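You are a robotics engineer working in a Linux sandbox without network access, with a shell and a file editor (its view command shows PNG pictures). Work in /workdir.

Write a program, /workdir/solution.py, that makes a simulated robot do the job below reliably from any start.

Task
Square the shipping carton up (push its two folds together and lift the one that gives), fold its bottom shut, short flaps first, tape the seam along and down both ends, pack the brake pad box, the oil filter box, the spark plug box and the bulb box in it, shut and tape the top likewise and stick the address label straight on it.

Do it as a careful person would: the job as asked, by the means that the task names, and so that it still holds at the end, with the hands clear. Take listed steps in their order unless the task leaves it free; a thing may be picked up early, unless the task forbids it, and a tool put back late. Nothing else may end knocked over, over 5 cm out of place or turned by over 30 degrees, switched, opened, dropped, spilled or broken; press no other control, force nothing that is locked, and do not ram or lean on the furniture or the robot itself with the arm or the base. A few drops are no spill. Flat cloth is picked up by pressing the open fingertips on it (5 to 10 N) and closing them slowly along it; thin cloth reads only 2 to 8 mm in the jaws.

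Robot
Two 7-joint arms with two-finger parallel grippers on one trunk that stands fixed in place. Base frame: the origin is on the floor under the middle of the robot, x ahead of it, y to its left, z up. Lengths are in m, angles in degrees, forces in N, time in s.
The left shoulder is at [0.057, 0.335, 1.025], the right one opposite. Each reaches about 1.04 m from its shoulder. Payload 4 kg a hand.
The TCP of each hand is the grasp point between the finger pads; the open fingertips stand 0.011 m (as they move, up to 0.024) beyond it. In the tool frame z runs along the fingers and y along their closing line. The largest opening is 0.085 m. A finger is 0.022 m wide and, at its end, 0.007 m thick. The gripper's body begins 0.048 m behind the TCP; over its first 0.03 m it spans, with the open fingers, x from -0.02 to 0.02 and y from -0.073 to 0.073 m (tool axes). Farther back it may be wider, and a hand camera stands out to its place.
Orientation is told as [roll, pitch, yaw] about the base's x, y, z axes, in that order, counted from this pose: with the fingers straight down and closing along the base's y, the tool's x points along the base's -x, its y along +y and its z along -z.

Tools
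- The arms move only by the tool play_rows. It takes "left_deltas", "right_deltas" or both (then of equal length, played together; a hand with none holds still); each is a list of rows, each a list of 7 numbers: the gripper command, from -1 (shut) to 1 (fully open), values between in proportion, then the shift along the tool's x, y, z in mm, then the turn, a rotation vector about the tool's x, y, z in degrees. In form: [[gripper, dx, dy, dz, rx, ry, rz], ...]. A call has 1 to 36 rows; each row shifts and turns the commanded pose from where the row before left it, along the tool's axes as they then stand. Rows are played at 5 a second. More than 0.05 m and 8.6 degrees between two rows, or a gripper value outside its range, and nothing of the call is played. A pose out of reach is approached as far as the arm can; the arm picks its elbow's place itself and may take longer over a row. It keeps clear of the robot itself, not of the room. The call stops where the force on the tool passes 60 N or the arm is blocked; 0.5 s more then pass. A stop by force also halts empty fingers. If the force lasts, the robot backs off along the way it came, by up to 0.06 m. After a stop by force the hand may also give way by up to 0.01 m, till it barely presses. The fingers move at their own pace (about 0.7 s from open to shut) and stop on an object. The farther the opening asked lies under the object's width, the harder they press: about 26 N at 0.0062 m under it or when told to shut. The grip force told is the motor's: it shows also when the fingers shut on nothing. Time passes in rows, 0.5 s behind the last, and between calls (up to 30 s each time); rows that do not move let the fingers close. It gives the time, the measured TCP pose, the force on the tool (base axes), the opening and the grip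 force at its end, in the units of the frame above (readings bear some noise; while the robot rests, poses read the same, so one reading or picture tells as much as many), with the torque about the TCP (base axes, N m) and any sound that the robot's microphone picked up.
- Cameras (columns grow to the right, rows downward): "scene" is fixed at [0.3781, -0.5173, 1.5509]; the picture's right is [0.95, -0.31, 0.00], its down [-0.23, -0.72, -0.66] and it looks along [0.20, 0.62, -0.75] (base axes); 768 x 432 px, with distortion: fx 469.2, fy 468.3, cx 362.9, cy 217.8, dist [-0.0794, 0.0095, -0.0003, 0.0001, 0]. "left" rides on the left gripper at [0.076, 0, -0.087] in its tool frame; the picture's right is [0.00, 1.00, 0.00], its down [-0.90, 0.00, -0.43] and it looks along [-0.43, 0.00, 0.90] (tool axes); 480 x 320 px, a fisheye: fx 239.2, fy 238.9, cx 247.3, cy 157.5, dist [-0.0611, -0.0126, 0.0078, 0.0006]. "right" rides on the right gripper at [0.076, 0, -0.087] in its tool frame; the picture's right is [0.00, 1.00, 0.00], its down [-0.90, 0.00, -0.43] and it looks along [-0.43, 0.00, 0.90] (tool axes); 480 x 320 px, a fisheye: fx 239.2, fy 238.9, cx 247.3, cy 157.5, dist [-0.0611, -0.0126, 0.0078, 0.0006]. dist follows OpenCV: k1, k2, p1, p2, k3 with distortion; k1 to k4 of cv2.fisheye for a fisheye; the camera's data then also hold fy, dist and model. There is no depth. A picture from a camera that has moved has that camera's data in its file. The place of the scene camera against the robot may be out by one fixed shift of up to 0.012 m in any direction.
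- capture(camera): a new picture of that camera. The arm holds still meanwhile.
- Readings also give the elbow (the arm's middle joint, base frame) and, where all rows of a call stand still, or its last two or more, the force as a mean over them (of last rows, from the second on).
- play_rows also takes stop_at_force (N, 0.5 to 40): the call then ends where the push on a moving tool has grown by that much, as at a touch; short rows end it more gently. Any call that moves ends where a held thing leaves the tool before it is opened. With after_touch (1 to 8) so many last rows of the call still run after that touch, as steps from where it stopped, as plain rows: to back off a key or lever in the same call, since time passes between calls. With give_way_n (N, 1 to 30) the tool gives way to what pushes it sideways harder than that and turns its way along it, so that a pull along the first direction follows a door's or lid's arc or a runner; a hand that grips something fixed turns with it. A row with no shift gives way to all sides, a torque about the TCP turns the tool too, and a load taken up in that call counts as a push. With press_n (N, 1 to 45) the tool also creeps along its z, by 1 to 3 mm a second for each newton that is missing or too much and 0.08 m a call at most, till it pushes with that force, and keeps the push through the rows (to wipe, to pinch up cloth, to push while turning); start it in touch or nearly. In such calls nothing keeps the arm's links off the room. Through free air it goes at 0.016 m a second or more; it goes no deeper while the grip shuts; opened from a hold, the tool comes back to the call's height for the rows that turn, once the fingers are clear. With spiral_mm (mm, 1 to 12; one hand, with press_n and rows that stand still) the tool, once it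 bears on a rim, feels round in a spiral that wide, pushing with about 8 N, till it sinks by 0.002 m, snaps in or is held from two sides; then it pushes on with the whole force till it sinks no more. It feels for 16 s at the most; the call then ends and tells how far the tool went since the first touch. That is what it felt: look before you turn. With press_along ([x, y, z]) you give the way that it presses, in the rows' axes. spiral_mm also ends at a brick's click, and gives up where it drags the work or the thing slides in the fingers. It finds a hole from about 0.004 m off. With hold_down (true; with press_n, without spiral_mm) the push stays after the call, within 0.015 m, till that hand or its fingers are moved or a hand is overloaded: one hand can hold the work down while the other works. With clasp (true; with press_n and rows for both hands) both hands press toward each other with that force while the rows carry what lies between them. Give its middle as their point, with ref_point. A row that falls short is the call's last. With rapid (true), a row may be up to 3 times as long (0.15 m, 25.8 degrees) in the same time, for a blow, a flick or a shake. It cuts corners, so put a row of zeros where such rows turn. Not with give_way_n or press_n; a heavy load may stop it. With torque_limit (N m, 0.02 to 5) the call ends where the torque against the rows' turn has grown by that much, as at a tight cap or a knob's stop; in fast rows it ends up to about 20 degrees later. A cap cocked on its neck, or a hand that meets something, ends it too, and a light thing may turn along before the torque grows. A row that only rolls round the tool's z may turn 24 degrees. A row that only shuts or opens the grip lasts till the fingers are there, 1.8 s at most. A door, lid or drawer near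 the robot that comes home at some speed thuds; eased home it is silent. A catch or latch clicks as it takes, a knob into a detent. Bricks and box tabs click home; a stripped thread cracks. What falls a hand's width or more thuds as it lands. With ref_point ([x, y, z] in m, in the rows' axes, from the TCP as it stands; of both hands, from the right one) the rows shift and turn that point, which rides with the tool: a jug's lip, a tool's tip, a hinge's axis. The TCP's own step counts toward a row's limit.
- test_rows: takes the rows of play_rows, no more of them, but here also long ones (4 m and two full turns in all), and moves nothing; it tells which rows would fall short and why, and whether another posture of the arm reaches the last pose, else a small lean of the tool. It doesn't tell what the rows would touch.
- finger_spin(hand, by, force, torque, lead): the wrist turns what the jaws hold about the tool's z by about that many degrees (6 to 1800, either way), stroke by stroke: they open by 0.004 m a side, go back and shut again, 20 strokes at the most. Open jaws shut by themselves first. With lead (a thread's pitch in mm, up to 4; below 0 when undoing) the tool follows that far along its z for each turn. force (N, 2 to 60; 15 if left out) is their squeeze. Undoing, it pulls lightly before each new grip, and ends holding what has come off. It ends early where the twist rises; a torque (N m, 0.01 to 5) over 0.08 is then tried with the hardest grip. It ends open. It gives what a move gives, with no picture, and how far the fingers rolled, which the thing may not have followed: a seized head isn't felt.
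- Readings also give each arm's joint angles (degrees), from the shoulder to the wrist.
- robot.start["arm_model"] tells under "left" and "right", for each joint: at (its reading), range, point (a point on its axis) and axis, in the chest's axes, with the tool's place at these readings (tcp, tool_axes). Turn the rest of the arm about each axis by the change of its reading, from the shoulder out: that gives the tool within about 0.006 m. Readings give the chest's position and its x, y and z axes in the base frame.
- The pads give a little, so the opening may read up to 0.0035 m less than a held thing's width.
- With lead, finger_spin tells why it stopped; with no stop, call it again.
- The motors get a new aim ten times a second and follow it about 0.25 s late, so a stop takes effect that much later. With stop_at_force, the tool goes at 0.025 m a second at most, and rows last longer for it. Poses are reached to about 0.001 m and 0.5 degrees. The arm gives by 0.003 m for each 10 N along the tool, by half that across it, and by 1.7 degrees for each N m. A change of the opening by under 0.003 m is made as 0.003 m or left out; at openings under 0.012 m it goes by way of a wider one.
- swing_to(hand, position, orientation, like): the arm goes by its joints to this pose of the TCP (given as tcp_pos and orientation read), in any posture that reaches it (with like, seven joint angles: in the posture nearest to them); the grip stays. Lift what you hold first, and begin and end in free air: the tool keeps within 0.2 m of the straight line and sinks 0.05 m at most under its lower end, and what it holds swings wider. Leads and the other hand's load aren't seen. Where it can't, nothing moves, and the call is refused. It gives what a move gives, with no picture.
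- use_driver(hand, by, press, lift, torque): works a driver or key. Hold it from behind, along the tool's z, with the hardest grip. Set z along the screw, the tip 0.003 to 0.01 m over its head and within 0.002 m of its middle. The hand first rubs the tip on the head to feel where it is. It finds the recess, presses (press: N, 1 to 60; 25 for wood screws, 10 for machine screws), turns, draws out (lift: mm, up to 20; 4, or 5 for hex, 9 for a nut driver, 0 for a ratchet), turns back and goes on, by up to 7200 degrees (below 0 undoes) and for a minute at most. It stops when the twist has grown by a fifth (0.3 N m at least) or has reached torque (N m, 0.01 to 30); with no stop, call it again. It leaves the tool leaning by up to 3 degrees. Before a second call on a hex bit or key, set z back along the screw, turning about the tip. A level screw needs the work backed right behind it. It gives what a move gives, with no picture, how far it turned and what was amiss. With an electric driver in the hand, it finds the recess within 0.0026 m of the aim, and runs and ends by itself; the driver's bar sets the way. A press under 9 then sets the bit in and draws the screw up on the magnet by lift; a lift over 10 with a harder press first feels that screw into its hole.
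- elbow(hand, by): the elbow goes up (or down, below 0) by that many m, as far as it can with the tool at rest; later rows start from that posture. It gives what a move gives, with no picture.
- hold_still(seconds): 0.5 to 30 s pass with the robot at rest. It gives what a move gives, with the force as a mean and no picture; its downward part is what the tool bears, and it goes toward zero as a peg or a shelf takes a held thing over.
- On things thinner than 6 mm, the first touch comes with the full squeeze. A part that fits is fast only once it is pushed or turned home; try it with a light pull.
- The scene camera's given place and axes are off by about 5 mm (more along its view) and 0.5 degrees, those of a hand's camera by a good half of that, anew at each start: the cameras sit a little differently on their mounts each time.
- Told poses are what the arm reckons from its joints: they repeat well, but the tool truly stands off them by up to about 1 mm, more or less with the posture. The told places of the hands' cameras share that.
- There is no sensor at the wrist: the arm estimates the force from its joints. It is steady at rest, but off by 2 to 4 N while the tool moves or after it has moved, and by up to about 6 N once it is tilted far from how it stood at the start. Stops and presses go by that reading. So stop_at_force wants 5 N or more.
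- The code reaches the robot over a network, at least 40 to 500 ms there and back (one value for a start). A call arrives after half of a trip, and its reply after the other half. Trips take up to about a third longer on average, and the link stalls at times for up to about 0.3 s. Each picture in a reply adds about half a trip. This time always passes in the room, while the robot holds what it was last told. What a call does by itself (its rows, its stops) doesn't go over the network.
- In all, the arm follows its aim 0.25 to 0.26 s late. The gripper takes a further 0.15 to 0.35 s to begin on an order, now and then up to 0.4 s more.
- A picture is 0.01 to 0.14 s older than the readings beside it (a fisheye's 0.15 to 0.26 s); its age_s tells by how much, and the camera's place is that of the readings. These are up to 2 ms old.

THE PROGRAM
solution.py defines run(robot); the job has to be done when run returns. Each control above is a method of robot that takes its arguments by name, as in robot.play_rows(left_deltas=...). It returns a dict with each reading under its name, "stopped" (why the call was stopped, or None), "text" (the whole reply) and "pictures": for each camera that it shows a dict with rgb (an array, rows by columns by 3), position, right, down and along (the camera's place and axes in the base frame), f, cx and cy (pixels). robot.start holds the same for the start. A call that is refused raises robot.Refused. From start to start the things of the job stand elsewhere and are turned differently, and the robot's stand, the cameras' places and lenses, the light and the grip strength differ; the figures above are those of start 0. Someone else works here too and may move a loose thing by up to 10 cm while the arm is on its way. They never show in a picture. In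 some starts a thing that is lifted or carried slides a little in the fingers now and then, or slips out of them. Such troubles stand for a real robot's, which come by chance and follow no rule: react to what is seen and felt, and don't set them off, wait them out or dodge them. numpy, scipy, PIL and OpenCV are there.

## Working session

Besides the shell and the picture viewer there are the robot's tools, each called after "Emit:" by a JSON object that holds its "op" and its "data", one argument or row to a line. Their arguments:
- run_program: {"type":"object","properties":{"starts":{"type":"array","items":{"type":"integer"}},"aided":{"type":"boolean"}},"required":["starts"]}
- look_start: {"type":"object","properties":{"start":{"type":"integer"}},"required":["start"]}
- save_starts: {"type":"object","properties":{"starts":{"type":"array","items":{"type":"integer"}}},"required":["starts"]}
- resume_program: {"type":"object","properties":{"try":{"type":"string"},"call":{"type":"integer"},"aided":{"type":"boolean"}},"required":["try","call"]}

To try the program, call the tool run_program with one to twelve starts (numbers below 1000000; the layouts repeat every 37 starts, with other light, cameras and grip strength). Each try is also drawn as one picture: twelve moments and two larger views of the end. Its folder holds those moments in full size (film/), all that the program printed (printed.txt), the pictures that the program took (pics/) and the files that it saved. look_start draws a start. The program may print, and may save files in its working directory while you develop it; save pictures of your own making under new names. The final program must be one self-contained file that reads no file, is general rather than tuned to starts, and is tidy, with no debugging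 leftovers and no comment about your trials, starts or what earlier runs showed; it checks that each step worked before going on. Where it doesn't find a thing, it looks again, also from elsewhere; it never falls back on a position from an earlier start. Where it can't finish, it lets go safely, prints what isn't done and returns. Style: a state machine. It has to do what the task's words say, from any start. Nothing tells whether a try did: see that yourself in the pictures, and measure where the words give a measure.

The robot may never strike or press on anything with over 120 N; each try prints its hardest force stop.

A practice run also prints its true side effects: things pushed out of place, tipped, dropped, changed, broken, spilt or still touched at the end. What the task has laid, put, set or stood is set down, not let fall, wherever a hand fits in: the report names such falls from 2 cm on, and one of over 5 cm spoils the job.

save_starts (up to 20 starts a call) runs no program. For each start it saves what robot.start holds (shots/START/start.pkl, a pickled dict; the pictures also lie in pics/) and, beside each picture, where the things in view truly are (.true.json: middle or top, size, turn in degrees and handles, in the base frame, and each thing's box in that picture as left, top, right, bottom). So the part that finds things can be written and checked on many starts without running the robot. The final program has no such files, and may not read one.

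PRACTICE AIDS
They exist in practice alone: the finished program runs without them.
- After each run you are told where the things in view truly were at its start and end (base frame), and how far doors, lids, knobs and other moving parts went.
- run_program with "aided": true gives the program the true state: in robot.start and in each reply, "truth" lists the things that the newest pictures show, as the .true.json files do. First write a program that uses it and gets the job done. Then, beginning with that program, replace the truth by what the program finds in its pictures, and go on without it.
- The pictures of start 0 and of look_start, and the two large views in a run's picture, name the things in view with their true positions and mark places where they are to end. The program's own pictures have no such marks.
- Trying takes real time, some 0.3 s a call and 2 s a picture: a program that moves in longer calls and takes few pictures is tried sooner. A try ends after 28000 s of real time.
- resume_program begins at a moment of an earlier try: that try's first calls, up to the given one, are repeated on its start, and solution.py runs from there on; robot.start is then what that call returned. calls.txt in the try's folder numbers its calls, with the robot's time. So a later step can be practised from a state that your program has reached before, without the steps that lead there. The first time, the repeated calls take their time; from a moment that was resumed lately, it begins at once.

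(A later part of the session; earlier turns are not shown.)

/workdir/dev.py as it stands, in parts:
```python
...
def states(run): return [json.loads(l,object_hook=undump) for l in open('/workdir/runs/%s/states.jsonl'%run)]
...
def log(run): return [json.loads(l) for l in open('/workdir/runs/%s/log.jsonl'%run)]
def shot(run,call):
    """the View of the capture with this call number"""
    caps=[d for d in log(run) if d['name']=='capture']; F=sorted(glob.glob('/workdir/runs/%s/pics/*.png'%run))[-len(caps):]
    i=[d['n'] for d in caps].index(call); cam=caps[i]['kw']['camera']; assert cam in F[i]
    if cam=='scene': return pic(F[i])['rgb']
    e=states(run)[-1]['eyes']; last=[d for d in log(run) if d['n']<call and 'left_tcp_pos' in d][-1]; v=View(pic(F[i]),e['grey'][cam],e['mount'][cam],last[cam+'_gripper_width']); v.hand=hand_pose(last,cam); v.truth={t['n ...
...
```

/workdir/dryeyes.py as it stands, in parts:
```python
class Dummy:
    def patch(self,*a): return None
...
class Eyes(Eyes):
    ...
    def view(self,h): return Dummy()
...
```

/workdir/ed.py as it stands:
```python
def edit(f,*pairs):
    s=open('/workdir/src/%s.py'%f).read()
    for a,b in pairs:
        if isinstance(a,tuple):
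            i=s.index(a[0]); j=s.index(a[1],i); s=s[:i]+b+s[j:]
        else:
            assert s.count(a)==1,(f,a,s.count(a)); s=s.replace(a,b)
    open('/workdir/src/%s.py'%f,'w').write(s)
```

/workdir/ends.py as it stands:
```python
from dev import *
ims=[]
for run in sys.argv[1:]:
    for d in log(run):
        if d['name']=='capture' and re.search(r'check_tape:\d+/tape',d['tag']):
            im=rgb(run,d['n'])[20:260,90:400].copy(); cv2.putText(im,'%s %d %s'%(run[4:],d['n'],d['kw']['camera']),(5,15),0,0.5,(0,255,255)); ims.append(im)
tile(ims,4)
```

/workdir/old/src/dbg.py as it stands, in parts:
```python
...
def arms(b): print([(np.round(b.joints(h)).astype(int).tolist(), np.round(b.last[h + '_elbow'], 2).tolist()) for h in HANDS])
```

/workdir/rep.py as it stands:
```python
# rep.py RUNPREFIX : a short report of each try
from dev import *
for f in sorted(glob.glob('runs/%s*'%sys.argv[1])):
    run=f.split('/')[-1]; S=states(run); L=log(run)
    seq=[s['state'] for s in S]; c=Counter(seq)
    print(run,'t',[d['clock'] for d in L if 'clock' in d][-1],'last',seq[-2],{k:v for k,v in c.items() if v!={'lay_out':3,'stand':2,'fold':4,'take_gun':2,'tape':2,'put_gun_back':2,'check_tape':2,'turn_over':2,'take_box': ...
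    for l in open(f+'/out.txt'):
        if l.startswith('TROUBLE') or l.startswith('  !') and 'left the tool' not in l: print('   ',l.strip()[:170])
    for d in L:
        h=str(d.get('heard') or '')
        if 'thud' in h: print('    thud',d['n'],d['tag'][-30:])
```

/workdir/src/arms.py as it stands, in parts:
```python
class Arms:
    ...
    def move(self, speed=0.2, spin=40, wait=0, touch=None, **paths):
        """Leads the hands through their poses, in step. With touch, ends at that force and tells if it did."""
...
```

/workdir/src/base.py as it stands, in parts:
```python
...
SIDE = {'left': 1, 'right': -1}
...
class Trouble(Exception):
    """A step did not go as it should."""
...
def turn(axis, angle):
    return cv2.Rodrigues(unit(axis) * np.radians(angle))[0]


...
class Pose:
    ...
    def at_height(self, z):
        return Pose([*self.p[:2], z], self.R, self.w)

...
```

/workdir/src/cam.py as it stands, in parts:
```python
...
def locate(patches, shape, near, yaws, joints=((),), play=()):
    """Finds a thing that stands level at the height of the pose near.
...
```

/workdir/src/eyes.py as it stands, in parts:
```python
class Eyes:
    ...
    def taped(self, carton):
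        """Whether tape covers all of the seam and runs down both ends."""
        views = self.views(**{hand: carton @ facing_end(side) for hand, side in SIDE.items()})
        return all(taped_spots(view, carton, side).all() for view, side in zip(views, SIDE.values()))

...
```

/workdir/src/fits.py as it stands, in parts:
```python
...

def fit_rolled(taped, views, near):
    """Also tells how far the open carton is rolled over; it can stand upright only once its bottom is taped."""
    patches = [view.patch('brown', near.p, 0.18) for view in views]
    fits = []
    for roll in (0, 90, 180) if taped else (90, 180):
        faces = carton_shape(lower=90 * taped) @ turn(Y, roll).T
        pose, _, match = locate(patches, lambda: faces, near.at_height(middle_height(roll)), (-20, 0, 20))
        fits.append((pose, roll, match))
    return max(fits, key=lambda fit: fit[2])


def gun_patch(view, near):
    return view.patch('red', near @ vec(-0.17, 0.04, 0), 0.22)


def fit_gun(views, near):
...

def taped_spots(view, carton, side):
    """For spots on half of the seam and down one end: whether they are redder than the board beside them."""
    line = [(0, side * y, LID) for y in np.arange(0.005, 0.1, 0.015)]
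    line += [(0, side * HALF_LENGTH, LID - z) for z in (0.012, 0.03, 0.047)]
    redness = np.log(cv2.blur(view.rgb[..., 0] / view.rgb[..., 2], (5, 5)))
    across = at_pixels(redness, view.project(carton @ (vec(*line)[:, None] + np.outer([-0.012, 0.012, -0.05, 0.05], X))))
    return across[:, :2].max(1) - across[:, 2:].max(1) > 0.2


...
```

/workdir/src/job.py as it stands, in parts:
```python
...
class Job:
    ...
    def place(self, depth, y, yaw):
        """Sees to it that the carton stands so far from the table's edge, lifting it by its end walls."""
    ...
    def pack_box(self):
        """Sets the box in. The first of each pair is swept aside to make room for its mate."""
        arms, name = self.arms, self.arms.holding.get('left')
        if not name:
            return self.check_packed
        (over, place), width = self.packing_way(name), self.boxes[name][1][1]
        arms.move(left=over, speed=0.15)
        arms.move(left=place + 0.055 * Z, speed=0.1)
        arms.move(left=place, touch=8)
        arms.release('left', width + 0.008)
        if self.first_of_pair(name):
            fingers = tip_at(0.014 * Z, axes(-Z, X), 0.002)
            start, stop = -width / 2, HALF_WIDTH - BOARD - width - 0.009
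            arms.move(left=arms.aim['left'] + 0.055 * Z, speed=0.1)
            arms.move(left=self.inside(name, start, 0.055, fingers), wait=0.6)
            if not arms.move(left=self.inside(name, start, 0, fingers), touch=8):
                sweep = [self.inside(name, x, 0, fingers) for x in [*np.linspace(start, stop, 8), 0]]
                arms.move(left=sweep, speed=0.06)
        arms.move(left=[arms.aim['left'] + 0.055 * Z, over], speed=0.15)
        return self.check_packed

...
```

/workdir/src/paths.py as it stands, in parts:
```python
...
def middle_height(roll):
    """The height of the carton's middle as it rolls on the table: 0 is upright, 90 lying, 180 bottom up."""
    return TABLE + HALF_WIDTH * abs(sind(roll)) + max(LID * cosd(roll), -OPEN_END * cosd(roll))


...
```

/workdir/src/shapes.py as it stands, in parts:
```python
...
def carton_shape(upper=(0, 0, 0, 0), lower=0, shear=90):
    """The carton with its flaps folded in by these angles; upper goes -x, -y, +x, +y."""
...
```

Emit:
{"op": "run_program", "data": {
  "starts": [9,12,32,11,13,14,15,16],
  "aided": true
}}

```text
start 9: the program ran to its end; ended at 364 s after 210 calls; force stops 0; side effects: none; picture: runs/058_start9/film.png
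truly, at the start (base frame, m): shipping carton middle [0.586, 0.041, 0.742], turned -96.0 degrees; brake pad box middle [0.507, 0.235, 0.755], turned -69.0 degrees; shipping carton inside top [0.544, 0.045, 0.818], turned -96.0 degrees; oil filter box middle [0.509, 0.357, 0.764], turned -127.0 degrees; spark plug box middle [0.609, 0.214, 0.753], turned 168.0 degrees; bulb box middle [0.606, 0.368, 0.759], turned -118.0 degrees; address label middle [0.778, 0.213, 0.815], turned -120.0 degrees; shipping carton back bottom flap middle [0.484, -0.099, 0.751], turned to 0.0 degrees (shut 90.0, open 0.0); shipping carton right bottom flap middle [0.484, -0.134, 0.744], turned to -0.0 degrees (shut 90.0, open 0.0); shipping carton front bottom flap middle [0.5, 0.05, 0.742], turned to 0.0 degrees (shut 90.0, open 0.0); shipping carton left bottom flap middle [0.508, 0.085, 0.748], turned to 0.0 degrees (shut 90.0, open 0.0); shipping carton back wall middle [0.57, -0.108, 0.751], turned to 178.0 degrees (shut 90.0, open 0.0); shipping carton right wall middle [0.566, -0.143, 0.744], turned to 2.0 degrees (shut 90.0, open 0.0); shipping carton left wall middle [0.59, 0.076, 0.748], turned to 2.0 degrees (shut 90.0, open 0.0); shipping carton back top flap middle [0.656, -0.117, 0.751], turned to 0.0 degrees (shut 90.0, open 0.0); shipping carton right top flap middle [0.648, -0.152, 0.744], turned to -0.0 degrees (shut 90.0, open 0.0)
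truly, at the end (base frame, m): shipping carton middle [0.467, -0.084, 0.864], turned -90.0 degrees; brake pad box middle [0.507, 0.235, 0.755], turned -69.0 degrees; shipping carton inside top [0.544, -0.085, 0.906], turned -90.0 degrees; oil filter box middle [0.509, 0.357, 0.764], turned -127.0 degrees; spark plug box middle [0.609, 0.214, 0.753], turned 168.0 degrees; bulb box middle [0.606, 0.368, 0.759], turned -118.0 degrees; address label middle [0.778, 0.213, 0.815], turned -120.0 degrees; shipping carton left bottom flap middle [0.545, -0.011, 0.908], turned to 90.0 degrees (shut 90.0, open 0.0); shipping carton right bottom flap middle [0.543, -0.159, 0.908], turned to 90.0 degrees (shut 90.0, open 0.0); shipping carton right wall middle [0.543, -0.197, 0.864], turned to 89.9 degrees (shut 90.0, open 0.0); shipping carton left wall middle [0.545, 0.027, 0.864], turned to 89.9 degrees (shut 90.0, open 0.0); shipping carton front bottom flap middle [0.505, -0.085, 0.912], turned to 90.2 degrees (shut 90.0, open 0.0); shipping carton back bottom flap middle [0.583, -0.085, 0.912], turned to 90.3 degrees (shut 90.0, open 0.0); shipping carton back wall middle [0.621, -0.086, 0.864], turned to 90.1 degrees (shut 90.0, open 0.0); shipping carton right top flap middle [0.543, -0.197, 0.782], turned to 0.0 degrees (shut 90.0, open 0.0); shipping carton left top flap middle [0.545, 0.027, 0.782], turned to -0.0 degrees (shut 90.0, open 0.0)
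truly, parts that move: shipping carton back bottom flap turns from 90 (shut) to 0 (open) degrees: 0 at the start, 0 to 90.3 on the way, 90.3 at the end; shipping carton right bottom flap turns from 90 (shut) to 0 (open) degrees: -0 at the start, -0 to 96 on the way, 90 at the end; shipping carton front bottom flap turns from 90 (shut) to 0 (open) degrees: 0 at the start, 0 to 90.3 on the way, 90.2 at the end; shipping carton left bottom flap turns from 90 (shut) to 0 (open) degrees: 0 at the start, 0 to 105.3 on the way, 90 at the end; shipping carton back wall turns from 90 (shut) to 0 (open) degrees: 178 at the start, 46.5 to 178 on the way, 90.1 at the end; shipping carton right wall turns from 90 (shut) to 0 (open) degrees: 2 at the start, 2 to 133.5 on the way, 89.9 at the end; shipping carton left wall turns from 90 (shut) to 0 (open) degrees: 2 at the start, 2 to 133.5 on the way, 89.9 at the end; shipping carton back top flap turns from 90 (shut) to 0 (open) degrees: 0 at the start, 0 to 2.6 on the way, 1.5 at the end
turn_over: the carton is not to be seen
turn_over: the carton is not to be seen
turn_over: the carton is not to be seen
Not done: the job from the step "turn over" on.

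start 12: the program ran to its end; ended at 397 s after 202 calls; force stops 0; side effects: none; picture: runs/058_start12/film.png
truly, at the start (base frame, m): shipping carton middle [0.602, 0.039, 0.742], turned -88.0 degrees; brake pad box middle [0.497, 0.236, 0.755], turned -85.0 degrees; shipping carton inside top [0.56, 0.037, 0.818], turned -88.0 degrees; oil filter box middle [0.518, 0.35, 0.764], turned -108.0 degrees; spark plug box middle [0.608, 0.227, 0.753], turned 110.0 degrees; bulb box middle [0.593, 0.374, 0.759], turned -87.0 degrees; address label middle [0.735, 0.224, 0.815], turned -81.0 degrees; shipping carton back bottom flap middle [0.522, -0.114, 0.751], turned to 0.0 degrees (shut 90.0, open 0.0); shipping carton right bottom flap middle [0.527, -0.149, 0.744], turned to -0.0 degrees (shut 90.0, open 0.0); shipping carton front bottom flap middle [0.516, 0.035, 0.742], turned to 0.0 degrees (shut 90.0, open 0.0); shipping carton left bottom flap middle [0.519, 0.071, 0.748], turned to 0.0 degrees (shut 90.0, open 0.0); shipping carton back wall middle [0.608, -0.111, 0.751], turned to 178.0 degrees (shut 90.0, open 0.0); shipping carton right wall middle [0.61, -0.146, 0.744], turned to 2.0 degrees (shut 90.0, open 0.0); shipping carton left wall middle [0.601, 0.074, 0.748], turned to 2.0 degrees (shut 90.0, open 0.0); label feeder middle [0.738, 0.225, 0.777], turned -81.0 degrees; shipping carton back top flap middle [0.695, -0.108, 0.751], turned to 0.0 degrees (shut 90.0, open 0.0)
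truly, at the end (base frame, m): shipping carton middle [0.469, -0.057, 0.864], turned -90.0 degrees; brake pad box middle [0.497, 0.236, 0.755], turned -85.0 degrees; shipping carton inside top [0.546, -0.058, 0.906], turned -90.0 degrees; oil filter box middle [0.518, 0.35, 0.764], turned -108.0 degrees; spark plug box middle [0.608, 0.227, 0.753], turned 110.0 degrees; bulb box middle [0.593, 0.374, 0.759], turned -87.0 degrees; address label middle [0.735, 0.224, 0.815], turned -81.0 degrees; shipping carton right bottom flap middle [0.545, -0.131, 0.908], turned to 90.0 degrees (shut 90.0, open 0.0); shipping carton left bottom flap middle [0.547, 0.016, 0.908], turned to 90.0 degrees (shut 90.0, open 0.0); shipping carton right wall middle [0.545, -0.17, 0.864], turned to 90.0 degrees (shut 90.0, open 0.0); shipping carton left wall middle [0.547, 0.054, 0.864], turned to 90.0 degrees (shut 90.0, open 0.0); shipping carton front bottom flap middle [0.507, -0.057, 0.912], turned to 90.3 degrees (shut 90.0, open 0.0); shipping carton back bottom flap middle [0.585, -0.058, 0.912], turned to 90.3 degrees (shut 90.0, open 0.0); shipping carton back wall middle [0.623, -0.058, 0.864], turned to 90.0 degrees (shut 90.0, open 0.0); shipping carton right top flap middle [0.545, -0.17, 0.782], turned to 0.0 degrees (shut 90.0, open 0.0); shipping carton left top flap middle [0.547, 0.054, 0.782], turned to -0.0 degrees (shut 90.0, open 0.0)
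truly, parts that move: shipping carton back bottom flap turns from 90 (shut) to 0 (open) degrees: 0 at the start, 0 to 90.3 on the way, 90.3 at the end; shipping carton right bottom flap turns from 90 (shut) to 0 (open) degrees: -0 at the start, -0 to 97 on the way, 90 at the end; shipping carton front bottom flap turns from 90 (shut) to 0 (open) degrees: 0 at the start, 0 to 90.3 on the way, 90.3 at the end; shipping carton left bottom flap turns from 90 (shut) to 0 (open) degrees: 0 at the start, 0 to 105.1 on the way, 90 at the end; shipping carton back wall turns from 90 (shut) to 0 (open) degrees: 178 at the start, 46.7 to 178 on the way, 90 at the end; shipping carton right wall turns from 90 (shut) to 0 (open) degrees: 2 at the start, 2 to 133.3 on the way, 90 at the end; shipping carton left wall turns from 90 (shut) to 0 (open) degrees: 2 at the start, 2 to 133.3 on the way, 90 at the end; shipping carton back top flap turns from 90 (shut) to 0 (open) degrees: 0 at the start, -0.1 to 3.1 on the way, 2.3 at the end
turn_over: the carton is not to be seen
turn_over: the carton is not to be seen
turn_over: the carton is not to be seen
Not done: the job from the step "turn over" on.

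start 32: the program ran to its end; ended at 415 s after 214 calls; force stops 3, the hardest at 74 N; side effects: none; picture: runs/058_start32/film.png
truly, at the start (base frame, m): brake pad box middle [0.64, 0.22, 0.755], turned 91.0 degrees; shipping carton inside top [0.649, 0.027, 0.818], turned -100.0 degrees; oil filter box middle [0.615, 0.332, 0.764], turned -112.0 degrees; spark plug box middle [0.722, 0.204, 0.753], turned -71.0 degrees; bulb box middle [0.719, 0.377, 0.759], turned -81.0 degrees; address label middle [0.861, 0.202, 0.815], turned -108.0 degrees; shipping carton back bottom flap middle [0.58, -0.113, 0.751], turned to 0.0 degrees (shut 90.0, open 0.0); door middle [0.101, 0.522, 0.999], turned to 0.0 degrees (shut 0.0, open 100.0); shipping carton right bottom flap middle [0.577, -0.148, 0.744], turned to -0.0 degrees (shut 90.0, open 0.0); shipping carton left bottom flap middle [0.616, 0.069, 0.748], turned to 0.0 degrees (shut 90.0, open 0.0)
truly, at the end (base frame, m): shipping carton middle [0.579, -0.068, 0.864], turned -92.0 degrees; brake pad box middle [0.64, 0.22, 0.755], turned 91.0 degrees; shipping carton inside top [0.656, -0.071, 0.906], turned -92.0 degrees; oil filter box middle [0.617, 0.329, 0.764], turned -111.0 degrees; spark plug box middle [0.722, 0.204, 0.753], turned -71.0 degrees; bulb box middle [0.719, 0.377, 0.759], turned -81.0 degrees; address label middle [0.861, 0.202, 0.815], turned -108.0 degrees; shipping carton right bottom flap middle [0.653, -0.145, 0.908], turned to 90.0 degrees (shut 90.0, open 0.0); shipping carton right wall middle [0.652, -0.183, 0.864], turned to 90.0 degrees (shut 90.0, open 0.0); shipping carton front bottom flap middle [0.617, -0.07, 0.912], turned to 90.3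 degrees (shut 90.0, open 0.0); shipping carton left wall middle [0.66, 0.041, 0.864], turned to 90.0 degrees (shut 90.0, open 0.0); shipping carton left bottom flap middle [0.659, 0.002, 0.908], turned to 90.0 degrees (shut 90.0, open 0.0); shipping carton back bottom flap middle [0.694, -0.073, 0.912], turned to 90.3 degrees (shut 90.0, open 0.0); shipping carton right top flap middle [0.652, -0.182, 0.781], turned to 1.3 degrees (shut 90.0, open 0.0); label feeder middle [0.864, 0.201, 0.777], turned -108.0 degrees; shipping carton left top flap middle [0.661, 0.041, 0.781], turned to -0.9 degrees (shut 90.0, open 0.0)
truly, parts that move: shipping carton back bottom flap turns from 90 (shut) to 0 (open) degrees: 0 at the start, 0 to 90.3 on the way, 90.3 at the end; door turns from 0 (shut) to 100 (open) degrees: 0 at the start, 0 to 0 on the way, 0 at the end; shipping carton right bottom flap turns from 90 (shut) to 0 (open) degrees: -0 at the start, -0 to 91 on the way, 90 at the end; shipping carton left bottom flap turns from 90 (shut) to 0 (open) degrees: 0 at the start, 0 to 104.4 on the way, 90 at the end; shipping carton right top flap turns from 90 (shut) to 0 (open) degrees: -0 at the start, -0 to 6.3 on the way, 1.3 at the end; shipping carton back top flap turns from 90 (shut) to 0 (open) degrees: 0 at the start, 0 to 2.5 on the way, 1.5 at the end; shipping carton right wall turns from 90 (shut) to 0 (open) degrees: 2 at the start, 2 to 132.5 on the way, 90 at the end; shipping carton back wall turns from 90 (shut) to 0 (open) degrees: 178 at the start, 47.5 to 178 on the way, 90 at the end
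pack_box: stopped in row 8 (left hand): the force on the tool passed its limit at 67 N (the readings are from after the stop); the commanded pose is now the measured one
pack_box: stopped in row 8 (left hand): the force on the tool passed its limit at 68 N (the readings are from after the stop); the commanded pose is now the measured one
pack_box: stopped in row 8 (left hand): the force on the tool passed its limit at 74 N (the readings are from after the stop); the commanded pose is now the measured one
Not done: the job from the step "pack box" on.

start 11: the program ran to its end; ended at 426 s after 220 calls; force stops 3, the hardest at 79 N; side effects: none; picture: runs/058_start11/film.png
truly, at the start (base frame, m): shipping carton middle [0.619, -0.017, 0.742], turned -87.0 degrees; brake pad box middle [0.56, 0.228, 0.755], turned -163.0 degrees; shipping carton inside top [0.577, -0.019, 0.818], turned -87.0 degrees; oil filter box middle [0.557, 0.315, 0.764], turned -97.0 degrees; spark plug box middle [0.669, 0.237, 0.753], turned -147.0 degrees; bulb box middle [0.635, 0.35, 0.759], turned -86.0 degrees; address label middle [0.827, 0.273, 0.815], turned -73.0 degrees; shipping carton back bottom flap middle [0.54, -0.171, 0.751], turned to 0.0 degrees (shut 90.0, open 0.0); shipping carton right bottom flap middle [0.546, -0.206, 0.744], turned to -0.0 degrees (shut 90.0, open 0.0); shipping carton back wall middle [0.626, -0.167, 0.751], turned to 178.0 degrees (shut 90.0, open 0.0); shipping carton front bottom flap middle [0.533, -0.021, 0.742], turned to 0.0 degrees (shut 90.0, open 0.0); shipping carton right wall middle [0.628, -0.202, 0.744], turned to 2.0 degrees (shut 90.0, open 0.0); shipping carton left bottom flap middle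 [0.535, 0.014, 0.748], turned to 0.0 degrees (shut 90.0, open 0.0); shipping carton left wall middle [0.617, 0.018, 0.748], turned to 2.0 degrees (shut 90.0, open 0.0); shipping carton back top flap middle [0.712, -0.163, 0.751], turned to 0.0 degrees (shut 90.0, open 0.0); shipping carton right top flap middle [0.71, -0.198, 0.744], turned to -0.0 degrees (shut 90.0, open 0.0)
truly, at the end (base frame, m): shipping carton middle [0.53, -0.065, 0.864], turned -92.0 degrees; brake pad box middle [0.56, 0.228, 0.755], turned -163.0 degrees; shipping carton inside top [0.607, -0.068, 0.906], turned -92.0 degrees; oil filter box middle [0.561, 0.317, 0.764], turned -96.0 degrees; spark plug box middle [0.669, 0.237, 0.753], turned -147.0 degrees; bulb box middle [0.635, 0.35, 0.759], turned -86.0 degrees; address label middle [0.827, 0.273, 0.815], turned -73.0 degrees; shipping carton right bottom flap middle [0.604, -0.142, 0.908], turned to 90.0 degrees (shut 90.0, open 0.0); shipping carton right wall middle [0.603, -0.18, 0.864], turned to 89.9 degrees (shut 90.0, open 0.0); shipping carton front bottom flap middle [0.568, -0.066, 0.912], turned to 90.3 degrees (shut 90.0, open 0.0); shipping carton left wall middle [0.612, 0.044, 0.864], turned to 89.9 degrees (shut 90.0, open 0.0); shipping carton back bottom flap middle [0.646, -0.07, 0.912], turned to 90.3 degrees (shut 90.0, open 0.0); shipping carton right top flap middle [0.602, -0.179, 0.781], turned to 1.3 degrees (shut 90.0, open 0.0); shipping carton left top flap middle [0.612, 0.044, 0.781], turned to -0.8 degrees (shut 90.0, open 0.0); label feeder middle [0.83, 0.274, 0.777], turned -73.0 degrees; shipping carton back wall middle [0.684, -0.071, 0.864], turned to 90.1 degrees (shut 90.0, open 0.0)
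truly, parts that move: shipping carton back bottom flap turns from 90 (shut) to 0 (open) degrees: 0 at the start, 0 to 90.3 on the way, 90.3 at the end; shipping carton right bottom flap turns from 90 (shut) to 0 (open) degrees: -0 at the start, -0 to 94 on the way, 90 at the end; shipping carton back wall turns from 90 (shut) to 0 (open) degrees: 178 at the start, 46.9 to 178 on the way, 90.1 at the end; shipping carton front bottom flap turns from 90 (shut) to 0 (open) degrees: 0 at the start, 0 to 90.3 on the way, 90.3 at the end; shipping carton right wall turns from 90 (shut) to 0 (open) degrees: 2 at the start, 2 to 133.1 on the way, 89.9 at the end; shipping carton left bottom flap turns from 90 (shut) to 0 (open) degrees: 0 at the start, 0 to 104.6 on the way, 90 at the end; shipping carton left wall turns from 90 (shut) to 0 (open) degrees: 2 at the start, 2 to 133.1 on the way, 89.9 at the end; shipping carton back top flap turns from 90 (shut) to 0 (open) degrees: 0 at the start, 0 to 16.3 on the way, 6 at the end
pack_box: stopped in row 9 (left hand): the force on the tool passed its limit at 79 N (the readings are from after the stop); the commanded pose is now the measured one
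pack_box: stopped in row 7 (left hand): the force on the tool passed its limit at 63 N (the readings are from after the stop); the commanded pose is now the measured one
pack_box: stopped in row 8 (left hand): the force on the tool passed its limit at 64 N (the readings are from after the stop); the commanded pose is now the measured one
Not done: the job from the step "pack box" on.

start 13: the program ran to its end; ended at 459 s after 237 calls; force stops 3, the hardest at 90 N; side effects: none; picture: runs/058_start13/film.png
truly, at the start (base frame, m): brake pad box middle [0.539, 0.234, 0.755], turned -45.0 degrees; shipping carton inside top [0.602, 0.035, 0.818], turned -94.0 degrees; oil filter box middle [0.569, 0.355, 0.764], turned -72.0 degrees; spark plug box middle [0.646, 0.238, 0.753], turned -91.0 degrees; bulb box middle [0.655, 0.356, 0.759], turned -89.0 degrees; address label middle [0.819, 0.282, 0.815], turned -73.0 degrees; shipping carton back bottom flap middle [0.548, -0.112, 0.751], turned to 0.0 degrees (shut 90.0, open 0.0); shipping carton front bottom flap middle [0.558, 0.038, 0.742], turned to 0.0 degrees (shut 90.0, open 0.0); shipping carton right bottom flap middle [0.55, -0.147, 0.744], turned to -0.0 degrees (shut 90.0, open 0.0); shipping carton left bottom flap middle [0.564, 0.073, 0.748], turned to 0.0 degrees (shut 90.0, open 0.0); door middle [0.051, 0.522, 0.999], turned to 0.0 degrees (shut 0.0, open 100.0)
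truly, at the end (base frame, m): shipping carton middle [0.523, 0.013, 0.864], turned -90.0 degrees; brake pad box middle [0.537, 0.235, 0.755], turned -46.0 degrees; shipping carton inside top [0.6, 0.013, 0.906], turned -90.0 degrees; oil filter box middle [0.569, 0.355, 0.764], turned -72.0 degrees; spark plug box middle [0.646, 0.238, 0.753], turned -91.0 degrees; bulb box middle [0.655, 0.356, 0.759], turned -89.0 degrees; address label middle [0.819, 0.282, 0.815], turned -73.0 degrees; shipping carton left wall middle [0.6, 0.125, 0.864], turned to 89.9 degrees (shut 90.0, open 0.0); shipping carton front bottom flap middle [0.561, 0.013, 0.912], turned to 90.3 degrees (shut 90.0, open 0.0); shipping carton back bottom flap middle [0.638, 0.014, 0.912], turned to 90.3 degrees (shut 90.0, open 0.0); shipping carton left top flap middle [0.6, 0.124, 0.781], turned to 1.4 degrees (shut 90.0, open 0.0); shipping carton back wall middle [0.677, 0.014, 0.864], turned to 90.1 degrees (shut 90.0, open 0.0); shipping carton right bottom flap middle [0.6, -0.06, 0.908], turned to 90.0 degrees (shut 90.0, open 0.0); shipping carton front top flap middle [0.519, 0.013, 0.778], turned to -6.3 degrees (shut 90.0, open 0.0); shipping carton right wall middle [0.6, -0.098, 0.864], turned to 89.9 degrees (shut 90.0, open 0.0); shipping carton back top flap middle [0.672, 0.014, 0.778], turned to 6.4 degrees (shut 90.0, open 0.0)
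truly, parts that move: shipping carton back bottom flap turns from 90 (shut) to 0 (open) degrees: 0 at the start, 0 to 90.3 on the way, 90.3 at the end; shipping carton front bottom flap turns from 90 (shut) to 0 (open) degrees: 0 at the start, 0 to 90.3 on the way, 90.3 at the end; shipping carton right bottom flap turns from 90 (shut) to 0 (open) degrees: -0 at the start, -0 to 92.8 on the way, 90 at the end; shipping carton left bottom flap turns from 90 (shut) to 0 (open) degrees: 0 at the start, 0 to 104.5 on the way, 90 at the end; door turns from 0 (shut) to 100 (open) degrees: 0 at the start, 0 to 0 on the way, 0 at the end; shipping carton left wall turns from 90 (shut) to 0 (open) degrees: 2 at the start, 2 to 133.2 on the way, 89.9 at the end; shipping carton left top flap turns from 90 (shut) to 0 (open) degrees: 0 at the start, 0 to 5.7 on the way, 1.4 at the end; shipping carton front top flap turns from 90 (shut) to 0 (open) degrees: 0 at the start, -8.8 to 1.6 on the way, -6.3 at the end
pack_box: stopped in row 7 (left hand): the force on the tool passed its limit at 69 N (the readings are from after the stop); the commanded pose is now the measured one
pack_box: stopped in row 7 (left hand): the force on the tool passed its limit at 74 N (the readings are from after the stop); the commanded pose is now the measured one
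pack_box: stopped in row 7 (left hand): the force on the tool passed its limit at 90 N (the readings are from after the stop); the commanded pose is now the measured one
Not done: the job from the step "pack box" on.

start 14: the program ran to its end; ended at 491 s after 211 calls; force stops 3, the hardest at 90 N; side effects: none; picture: runs/058_start14/film.png
truly, at the start (base frame, m): shipping carton middle [0.561, -0.008, 0.742], turned -83.0 degrees; brake pad box middle [0.51, 0.242, 0.755], turned -91.0 degrees; shipping carton inside top [0.519, -0.013, 0.818], turned -83.0 degrees; oil filter box middle [0.522, 0.36, 0.764], turned -85.0 degrees; spark plug box middle [0.61, 0.226, 0.753], turned 170.0 degrees; bulb box middle [0.619, 0.342, 0.759], turned -89.0 degrees; address label middle [0.77, 0.264, 0.815], turned -120.0 degrees; shipping carton back bottom flap middle [0.493, -0.168, 0.751], turned to 0.0 degrees (shut 90.0, open 0.0); shipping carton back wall middle [0.579, -0.157, 0.751], turned to 178.0 degrees (shut 90.0, open 0.0); shipping carton right bottom flap middle [0.501, -0.202, 0.744], turned to -0.0 degrees (shut 90.0, open 0.0); shipping carton right wall middle [0.583, -0.192, 0.744], turned to 2.0 degrees (shut 90.0, open 0.0); shipping carton front bottom flap middle [0.475, -0.019, 0.742], turned to 0.0 degrees (shut 90.0, open 0.0); shipping carton back top flap middle [0.665, -0.147, 0.751], turned to 0.0 degrees (shut 90.0, open 0.0); shipping carton left bottom flap middle [0.475, 0.016, 0.748], turned to 0.0 degrees (shut 90.0, open 0.0); shipping carton left wall middle [0.556, 0.027, 0.748], turned to 2.0 degrees (shut 90.0, open 0.0); shipping carton right top flap middle [0.665, -0.182, 0.744], turned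 to -0.0 degrees (shut 90.0, open 0.0)
truly, at the end (base frame, m): shipping carton middle [0.48, -0.02, 0.864], turned -91.0 degrees; brake pad box middle [0.51, 0.242, 0.755], turned -91.0 degrees; shipping carton inside top [0.556, -0.022, 0.906], turned -91.0 degrees; oil filter box middle [0.522, 0.36, 0.764], turned -85.0 degrees; spark plug box middle [0.609, 0.23, 0.753], turned 172.0 degrees; bulb box middle [0.619, 0.342, 0.759], turned -89.0 degrees; address label middle [0.77, 0.264, 0.815], turned -120.0 degrees; shipping carton left wall middle [0.559, 0.09, 0.864], turned to 90.0 degrees (shut 90.0, open 0.0); shipping carton back bottom flap middle [0.595, -0.023, 0.912], turned to 90.2 degrees (shut 90.0, open 0.0); shipping carton front bottom flap middle [0.518, -0.021, 0.912], turned to 90.3 degrees (shut 90.0, open 0.0); shipping carton left top flap middle [0.559, 0.091, 0.781], turned to -0.9 degrees (shut 90.0, open 0.0); shipping carton right bottom flap middle [0.554, -0.095, 0.908], turned to 90.0 degrees (shut 90.0, open 0.0); shipping carton back wall middle [0.633, -0.024, 0.864], turned to 90.0 degrees (shut 90.0, open 0.0); label feeder middle [0.773, 0.263, 0.777], turned -120.0 degrees; shipping carton right wall middle [0.554, -0.134, 0.864], turned to 90.0 degrees (shut 90.0, open 0.0); shipping carton back top flap middle [0.629, -0.024, 0.778], turned to 6.4 degrees (shut 90.0, open 0.0)
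truly, parts that move: shipping carton back bottom flap turns from 90 (shut) to 0 (open) degrees: 0 at the start, 0 to 90.3 on the way, 90.2 at the end; shipping carton back wall turns from 90 (shut) to 0 (open) degrees: 178 at the start, 47.4 to 178 on the way, 90 at the end; shipping carton right bottom flap turns from 90 (shut) to 0 (open) degrees: -0 at the start, -0 to 95.8 on the way, 90 at the end; shipping carton right wall turns from 90 (shut) to 0 (open) degrees: 2 at the start, 2 to 132.6 on the way, 90 at the end; shipping carton front bottom flap turns from 90 (shut) to 0 (open) degrees: 0 at the start, 0 to 90.3 on the way, 90.3 at the end; shipping carton back top flap turns from 90 (shut) to 0 (open) degrees: 0 at the start, 0 to 6.7 on the way, 6.4 at the end; shipping carton left bottom flap turns from 90 (shut) to 0 (open) degrees: 0 at the start, 0 to 104.4 on the way, 90 at the end; shipping carton left wall turns from 90 (shut) to 0 (open) degrees: 2 at the start, 2 to 132.6 on the way, 90 at the end
pack_box: stopped in row 7 (left hand): the force on the tool passed its limit at 69 N (the readings are from after the stop); the commanded pose is now the measured one
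pack_box: stopped in row 7 (left hand): the force on the tool passed its limit at 90 N (the readings are from after the stop); the commanded pose is now the measured one
pack_box: stopped in row 7 (left hand): the force on the tool passed its limit at 79 N (the readings are from after the stop); the commanded pose is now the measured one
Not done: the job from the step "pack box" on.

start 15: the program ran to its end; ended at 441 s after 221 calls; force stops 3, the hardest at 76 N; side effects: none; picture: runs/058_start15/film.png
truly, at the start (base frame, m): shipping carton middle [0.611, -0.008, 0.742], turned -87.0 degrees; brake pad box middle [0.556, 0.201, 0.755], turned 25.0 degrees; shipping carton inside top [0.569, -0.01, 0.818], turned -87.0 degrees; oil filter box middle [0.57, 0.352, 0.764], turned -89.0 degrees; spark plug box middle [0.665, 0.231, 0.753], turned -59.0 degrees; bulb box middle [0.652, 0.336, 0.759], turned -74.0 degrees; address label middle [0.827, 0.231, 0.815], turned -100.0 degrees; shipping carton back bottom flap middle [0.532, -0.162, 0.751], turned to 0.0 degrees (shut 90.0, open 0.0); shipping carton front bottom flap middle [0.525, -0.013, 0.742], turned to 0.0 degrees (shut 90.0, open 0.0); shipping carton back wall middle [0.619, -0.158, 0.751], turned to 178.0 degrees (shut 90.0, open 0.0); shipping carton left bottom flap middle [0.527, 0.023, 0.748], turned to 0.0 degrees (shut 90.0, open 0.0); shipping carton right bottom flap middle [0.538, -0.197, 0.744], turned to -0.0 degrees (shut 90.0, open 0.0); shipping carton left wall middle [0.609, 0.027, 0.748], turned to 2.0 degrees (shut 90.0, open 0.0); shipping carton right wall middle [0.62, -0.193, 0.744], turned to 2.0 degrees (shut 90.0, open 0.0); shipping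 carton back top flap middle [0.705, -0.153, 0.751], turned to 0.0 degrees (shut 90.0, open 0.0); shipping carton front top flap middle [0.697, -0.004, 0.742], turned to 0.0 degrees (shut 90.0, open 0.0)
truly, at the end (base frame, m): shipping carton middle [0.513, -0.072, 0.864], turned -91.0 degrees; brake pad box middle [0.556, 0.201, 0.755], turned 25.0 degrees; shipping carton inside top [0.59, -0.072, 0.906], turned -91.0 degrees; oil filter box middle [0.571, 0.353, 0.764], turned -89.0 degrees; spark plug box middle [0.665, 0.231, 0.753], turned -59.0 degrees; bulb box middle [0.652, 0.336, 0.759], turned -74.0 degrees; address label middle [0.827, 0.231, 0.815], turned -100.0 degrees; shipping carton right bottom flap middle [0.589, -0.146, 0.908], turned to 90.0 degrees (shut 90.0, open 0.0); shipping carton right wall middle [0.589, -0.184, 0.864], turned to 89.8 degrees (shut 90.0, open 0.0); shipping carton front bottom flap middle [0.551, -0.072, 0.912], turned to 90.3 degrees (shut 90.0, open 0.0); shipping carton back bottom flap middle [0.629, -0.073, 0.912], turned to 90.3 degrees (shut 90.0, open 0.0); shipping carton left wall middle [0.591, 0.039, 0.864], turned to 89.8 degrees (shut 90.0, open 0.0); shipping carton right top flap middle [0.589, -0.183, 0.781], turned to 1.3 degrees (shut 90.0, open 0.0); label feeder middle [0.83, 0.23, 0.777], turned -100.0 degrees; shipping carton back wall middle [0.667, -0.073, 0.864], turned to 90.2 degrees (shut 90.0, open 0.0); shipping carton left top flap middle [0.591, 0.04, 0.781], turned to -0.8 degrees (shut 90.0, open 0.0)
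truly, parts that move: shipping carton back bottom flap turns from 90 (shut) to 0 (open) degrees: 0 at the start, 0 to 90.3 on the way, 90.3 at the end; shipping carton front bottom flap turns from 90 (shut) to 0 (open) degrees: 0 at the start, 0 to 90.3 on the way, 90.3 at the end; shipping carton back wall turns from 90 (shut) to 0 (open) degrees: 178 at the start, 46.9 to 178 on the way, 90.2 at the end; shipping carton left bottom flap turns from 90 (shut) to 0 (open) degrees: 0 at the start, 0 to 104.3 on the way, 90 at the end; shipping carton right bottom flap turns from 90 (shut) to 0 (open) degrees: -0 at the start, -0 to 95 on the way, 90 at the end; shipping carton left wall turns from 90 (shut) to 0 (open) degrees: 2 at the start, 2 to 133.1 on the way, 89.8 at the end; shipping carton right wall turns from 90 (shut) to 0 (open) degrees: 2 at the start, 2 to 133.1 on the way, 89.8 at the end; shipping carton back top flap turns from 90 (shut) to 0 (open) degrees: 0 at the start, 0 to 7 on the way, 5.9 at the end
turn_over: the carton is not to be seen
pack_box: stopped in row 8 (left hand): the force on the tool passed its limit at 72 N (the readings are from after the stop); the commanded pose is now the measured one
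pack_box: stopped in row 8 (left hand): the force on the tool passed its limit at 75 N (the readings are from after the stop); the commanded pose is now the measured one
pack_box: stopped in row 8 (left hand): the force on the tool passed its limit at 76 N (the readings are from after the stop); the commanded pose is now the measured one
Not done: the job from the step "pack box" on.

start 16: the program ran to its end; ended at 448 s after 230 calls; force stops 0; side effects: none; picture: runs/058_start16/film.png
truly, at the start (base frame, m): shipping carton middle [0.605, 0.014, 0.742], turned -90.0 degrees; brake pad box middle [0.514, 0.213, 0.755], turned -60.0 degrees; shipping carton inside top [0.563, 0.014, 0.818], turned -90.0 degrees; oil filter box middle [0.531, 0.355, 0.764], turned -93.0 degrees; spark plug box middle [0.62, 0.167, 0.753], turned 16.0 degrees; bulb box middle [0.617, 0.294, 0.759], turned -67.0 degrees; address label middle [0.763, 0.235, 0.815], turned -98.0 degrees; shipping carton back bottom flap middle [0.518, -0.136, 0.751], turned to 0.0 degrees (shut 90.0, open 0.0); shipping carton right bottom flap middle [0.522, -0.171, 0.744], turned to -0.0 degrees (shut 90.0, open 0.0); shipping carton front bottom flap middle [0.519, 0.014, 0.742], turned to 0.0 degrees (shut 90.0, open 0.0); shipping carton left bottom flap middle [0.523, 0.049, 0.748], turned to 0.0 degrees (shut 90.0, open 0.0); shipping carton back wall middle [0.605, -0.136, 0.751], turned to 178.0 degrees (shut 90.0, open 0.0); shipping carton right wall middle [0.605, -0.171, 0.744], turned to 2.0 degrees (shut 90.0, open 0.0); shipping carton left wall middle [0.605, 0.049, 0.748], turned to 2.0 degrees (shut 90.0, open 0.0); shipping carton back top flap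 middle [0.691, -0.136, 0.751], turned to 0.0 degrees (shut 90.0, open 0.0); shipping carton right top flap middle [0.687, -0.171, 0.744], turned to -0.0 degrees (shut 90.0, open 0.0)
truly, at the end (base frame, m): shipping carton middle [0.467, -0.132, 0.864], turned -90.0 degrees; brake pad box middle [0.514, 0.213, 0.755], turned -60.0 degrees; shipping carton inside top [0.544, -0.133, 0.906], turned -90.0 degrees; oil filter box middle [0.531, 0.355, 0.764], turned -93.0 degrees; spark plug box middle [0.679, 0.12, 0.753], turned 12.0 degrees; bulb box middle [0.617, 0.294, 0.759], turned -67.0 degrees; address label middle [0.763, 0.235, 0.815], turned -98.0 degrees; shipping carton left bottom flap middle [0.544, -0.059, 0.908], turned to 90.0 degrees (shut 90.0, open 0.0); shipping carton right bottom flap middle [0.544, -0.206, 0.908], turned to 90.0 degrees (shut 90.0, open 0.0); shipping carton left wall middle [0.544, -0.021, 0.864], turned to 90.0 degrees (shut 90.0, open 0.0); shipping carton right wall middle [0.544, -0.244, 0.864], turned to 90.0 degrees (shut 90.0, open 0.0); shipping carton front bottom flap middle [0.505, -0.133, 0.912], turned to 90.3 degrees (shut 90.0, open 0.0); shipping carton back bottom flap middle [0.583, -0.133, 0.912], turned to 90.3 degrees (shut 90.0, open 0.0); shipping carton back wall middle [0.621, -0.133, 0.864], turned to 90.0 degrees (shut 90.0, open 0.0); shipping carton left top flap middle [0.544, -0.021, 0.782], turned to -0.0 degrees (shut 90.0, open 0.0); shipping carton right top flap middle [0.543, -0.244, 0.782], turned to 0.0 degrees (shut 90.0, open 0.0)
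truly, parts that move: shipping carton back bottom flap turns from 90 (shut) to 0 (open) degrees: 0 at the start, 0 to 90.3 on the way, 90.3 at the end; shipping carton right bottom flap turns from 90 (shut) to 0 (open) degrees: -0 at the start, -0 to 97.2 on the way, 90 at the end; shipping carton front bottom flap turns from 90 (shut) to 0 (open) degrees: 0 at the start, 0 to 90.3 on the way, 90.3 at the end; shipping carton left bottom flap turns from 90 (shut) to 0 (open) degrees: 0 at the start, 0 to 105.5 on the way, 90 at the end; shipping carton back wall turns from 90 (shut) to 0 (open) degrees: 178 at the start, 45.9 to 178 on the way, 90 at the end; shipping carton right wall turns from 90 (shut) to 0 (open) degrees: 2 at the start, 2 to 134.1 on the way, 90 at the end; shipping carton left wall turns from 90 (shut) to 0 (open) degrees: 2 at the start, 2 to 134.1 on the way, 90 at the end; shipping carton back top flap turns from 90 (shut) to 0 (open) degrees: 0 at the start, -0.1 to 2.4 on the way, 2.3 at the end
turn_over: the carton is not to be seen
turn_over: the carton is not to be seen
turn_over: the carton is not to be seen
Not done: the job from the step "turn over" on.
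```

```bash
cd /workdir; python3 - <<'E'
from ed import *
edit('fits',(("def fit_rolled(","def gun_patch("),'''def fit_rolled(taped, views, near):
    """Also tells how far the open carton is rolled over. Once taped, it stands upright if no tape shows on top."""
    patches = [view.patch('brown', near.p, 0.18) for view in views]
    fits = []
    for roll in (90, 180):
        faces = carton_shape(lower=90 * taped) @ turn(Y, roll).T
        pose, _, match = locate(patches, lambda: faces, near.at_height(middle_height(roll)), (-20, 0, 20))
        fits.append((pose, roll, match))
    pose, roll, match = max(fits, key=lambda fit: fit[2])
    if taped and roll == 180 and np.mean([taped_spots(*seen, pose) for seen in zip(views, SIDE.values())]) < 0.4:
        return pose.at_height(middle_height(0)), 0, match
    return pose, roll, match


'''),("def taped_spots(view, carton, side):","def taped_spots(view, side, carton):"))
edit('eyes',("all(taped_spots(view, carton, side).all() for view, side in zip(views, SIDE.values()))","all(taped_spots(*seen, carton).all() for seen in zip(views, SIDE.values()))"))
edit('job',('''        arms.move(left=place + 0.055 * Z, speed=0.1)
        arms.move(left=place, touch=8)
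''','''        arms.move(left=[place + 0.055 * Z, place], touch=8)
        if arms.aim['left'].p[2] > place.p[2] + 0.055:
            raise Trouble(f'the {name} does not go in')
'''))
E
python3 - <<'E'
from dev import *
for run,st in [('058_start%d'%k,'turn_over') for k in (9,12,32,11,13,14,15,16)]+[('050_start%d'%k,'take_box') for k in (8,9,10,32)]:
    caps=[d['n'] for d in log(run) if d['name']=='capture' and st in d['tag']][:2]
    near=[s for s in states(run) if s['call']<caps[0]][-1]['job']['carton']; V=[shot(run,c) for c in caps]
    p,r,m=fit_rolled(True,V,near); print(run,st,r,round(m,2),np.mean([taped_spots(*s,p.at_height(middle_height(180))) for s in zip(V,(1,-1))]))
E
python3 rep.py 058 | grep -v "pack_box:\|force on the tool\|not to be seen" | cut -c1-220; python3 ends.py $(cd runs; ls -d 058*); cut -c1-120 d1.txt | grep -v "^==.* swings"
```

```text
058_start9 turn_over 0 0.88 0.25
058_start12 turn_over 0 0.85 0.2
058_start32 turn_over 0 0.85 0.25
058_start11 turn_over 0 0.85 0.25
058_start13 turn_over 0 0.92 0.25
058_start14 turn_over 0 0.88 0.25
058_start15 turn_over 0 0.89 0.3
058_start16 turn_over 0 0.81 0.25
050_start8 take_box 0 0.7 0.0
050_start9 take_box 0 0.75 0.0
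050_start10 take_box 0 0.81 0.0
050_start32 take_box 0 0.87 0.0
058_start11 t 426.2 last pack_box {'fold': 2, 'take_gun': 1, 'tape': 1, 'put_gun_back': 1, 'check_tape': 1, 'turn_over': 1, 'take_box': 1, 'pack_box': 3}
058_start12 t 396.8 last turn_over {'fold': 2, 'take_gun': 1, 'tape': 1, 'put_gun_back': 1, 'check_tape': 1, 'turn_over': 3}
058_start13 t 458.5 last pack_box {'fold': 2, 'put_gun_back': 1, 'check_tape': 1, 'turn_over': 1, 'take_box': 1, 'pack_box': 3}
058_start14 t 491.2 last pack_box {'lay_out': 2, 'fold': 2, 'take_gun': 1, 'tape': 1, 'put_gun_back': 1, 'check_tape': 1, 'turn_over': 1, 'take_box': 1, 'pack_box': 3}
058_start15 t 441.2 last pack_box {'lay_out': 2, 'fold': 2, 'take_gun': 1, 'tape': 1, 'put_gun_back': 1, 'check_tape': 1, 'take_box': 1, 'pack_box': 3}
058_start16 t 447.7 last turn_over {'fold': 2, 'put_gun_back': 1, 'check_tape': 1, 'turn_over': 3}
058_start32 t 414.6 last pack_box {'fold': 2, 'take_gun': 1, 'tape': 1, 'put_gun_back': 1, 'check_tape': 1, 'turn_over': 1, 'take_box': 1, 'pack_box': 3}
058_start9 t 364.4 last turn_over {'fold': 2, 'take_gun': 1, 'tape': 1, 'put_gun_back': 1, 'check_tape': 1, 'turn_over': 3}
   Bstand:218/roll:69           str 0.2 6.9 aa 0.409 hh 999 wall 0.071 sw 9.000
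   Bstand:215/look              str 0.8 9.3 aa 0.337 hh 999 wall 0.078 sw 0.028
   Bstand:218/roll:69           str 0.5 9.3 aa 0.409 hh 999 wall 0.078 sw 9.000
   Btape:276/lead_gun:95        str 0.2 6.9 aa 0.270 hh 139 wall 0.099 sw 9.000
   Ttake_label:373              str 2.4 1.7 aa 0.510 hh 999 wall 0.010 sw 0.098
   Ttake_label:375              str 1.8 1.7 aa 0.636 hh 999 wall 0.015 sw 9.000
   Bstand:215/look              str 0.2 7.9 aa 0.337 hh 999 wall 0.063 sw 0.026
   Bstand:218/roll:69           str 0.2 7.9 aa 0.409 hh 999 wall 0.063 sw 9.000
   Btape:255                    str 0.2 1.0 aa 0.391 hh 237 wall 0.111 sw 0.018
   Tpack_box:345                str 953.7 0.0 aa 0.330 hh 999 wall 0.121 sw 9.000
   Tpack_box:346                str 1148.3 0.0 aa 0.233 hh 999 wall 0.121 sw 9.000
   Tpack_box:347                str 1138.0 0.0 aa 0.229 hh 999 wall 0.121 sw 9.000
   Tpack_box:348                str 1130.6 0.0 aa 0.229 hh 999 wall 0.121 sw 9.000
   Tpack_box:357                str 1149.1 0.0 aa 0.230 hh 999 wall 0.121 sw 9.000
   Tcheck_packed:361/look       str 954.0 0.0 aa 0.311 hh 999 wall 0.121 sw 0.031
   Ttake_label:373              str 0.4 1.6 aa 0.541 hh 999 wall -0.023 sw 0.080
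   Ttake_label:375              str 0.2 1.6 aa 0.579 hh 999 wall -0.018 sw 9.000
   Ttake_label:376              str 0.2 1.6 aa 0.579 hh 999 wall -0.006 sw 9.000
   Ttake_label:377              str 0.3 1.6 aa 0.582 hh 999 wall -0.013 sw 9.000
   Tstick_label:385             str 0.3 1.5 aa 0.597 hh 999 wall -0.013 sw 0.125
   Tstick_label:388             str 0.3 1.5 aa 0.266 hh 999 wall -0.006 sw 9.000
   Bstand:215/look              str 0.3 9.4 aa 0.337 hh 999 wall 0.087 sw 0.028
   Bstand:218/roll:69           str 0.3 9.4 aa 0.409 hh 999 wall 0.087 sw 9.000
   Btape:276/lead_gun:95        str 0.2 6.7 aa 0.270 hh 139 wall 0.109 sw 9.000
   Bstand:215/look              str 0.2 9.2 aa 0.337 hh 999 wall 0.057 sw 0.027
   Bstand:218/roll:69           str 0.2 9.2 aa 0.409 hh 999 wall 0.057 sw 9.000
   Bstand:215/look              str 0.5 10.6 aa 0.337 hh 999 wall 0.041 sw 0.026
   Bstand:218/roll:69           str 0.5 10.6 aa 0.409 hh 999 wall 0.041 sw 9.000
   Bstand:218/roll:69           str 0.7 6.6 aa 0.409 hh 999 wall 0.073 sw 9.000
   Ttake_box:308/place:77/look:47/look str 0.3 2.4 aa 0.337 hh 999 wall 0.076 sw 0.000
   Ttake_label:373              str 7.0 1.6 aa 0.497 hh 999 wall 0.111 sw 0.028
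   Tstick_label:388             str 9.1 1.5 aa 0.266 hh 999 wall 0.053 sw 9.000
   Tstick_label:401             str 6.6 1.1 aa 0.241 hh 999 wall 0.064 sw 9.000
   Tstick_label:402             str 6.6 1.4 aa 0.190 hh  20 wall 0.064 sw 9.000
   Tstick_label:404             str 6.6 1.5 aa 0.304 hh 999 wall 0.064 sw 9.000
   Tcheck_label:408/right_hand_aside:43 str 6.6 1.8 aa 0.322 hh 999 wall 0.064 sw 0.148
   Tcheck_label:410/look        str 6.6 1.8 aa 0.289 hh 999 wall 0.064 sw 0.102
   Bstand:215/look              str 0.3 12.7 aa 0.337 hh 999 wall 0.101 sw 0.029
   Bstand:218/roll:69           str 0.3 12.7 aa 0.409 hh 999 wall 0.101 sw 9.000
   Ttake_label:373              str 6.7 1.7 aa 0.474 hh 999 wall 0.115 sw 0.098
   Bstand:215/look              str 1.1 10.7 aa 0.337 hh 999 wall 0.088 sw 0.029
   Bstand:218/roll:69           str 1.2 10.7 aa 0.409 hh 999 wall 0.087 sw 9.000
   Ttape:270/lay_tape:111       str 1.2 6.1 aa 0.175 hh  17 wall 0.114 sw 9.000
   Ttake_label:373              str 0.4 0.2 aa 0.559 hh 999 wall -0.024 sw 0.079
   Ttake_label:375              str 0.2 0.2 aa 0.587 hh 999 wall 0.005 sw 9.000
   Ttake_label:377              str 0.3 0.2 aa 0.591 hh 999 wall 0.010 sw 9.000
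   Tstick_label:385             str 0.3 0.3 aa 0.614 hh 999 wall 0.010 sw 0.125
   Bstand:215/look              str 0.3 11.6 aa 0.337 hh 999 wall 0.108 sw 0.029
   Bstand:218/roll:69           str 0.2 11.6 aa 0.409 hh 999 wall 0.108 sw 9.000
   Ttape:270/lay_tape:111       str 1.2 6.7 aa 0.175 hh  17 wall 0.110 sw 9.000
   Bstand:218/roll:69           str 0.5 7.5 aa 0.409 hh 999 wall 0.033 sw 9.000
```

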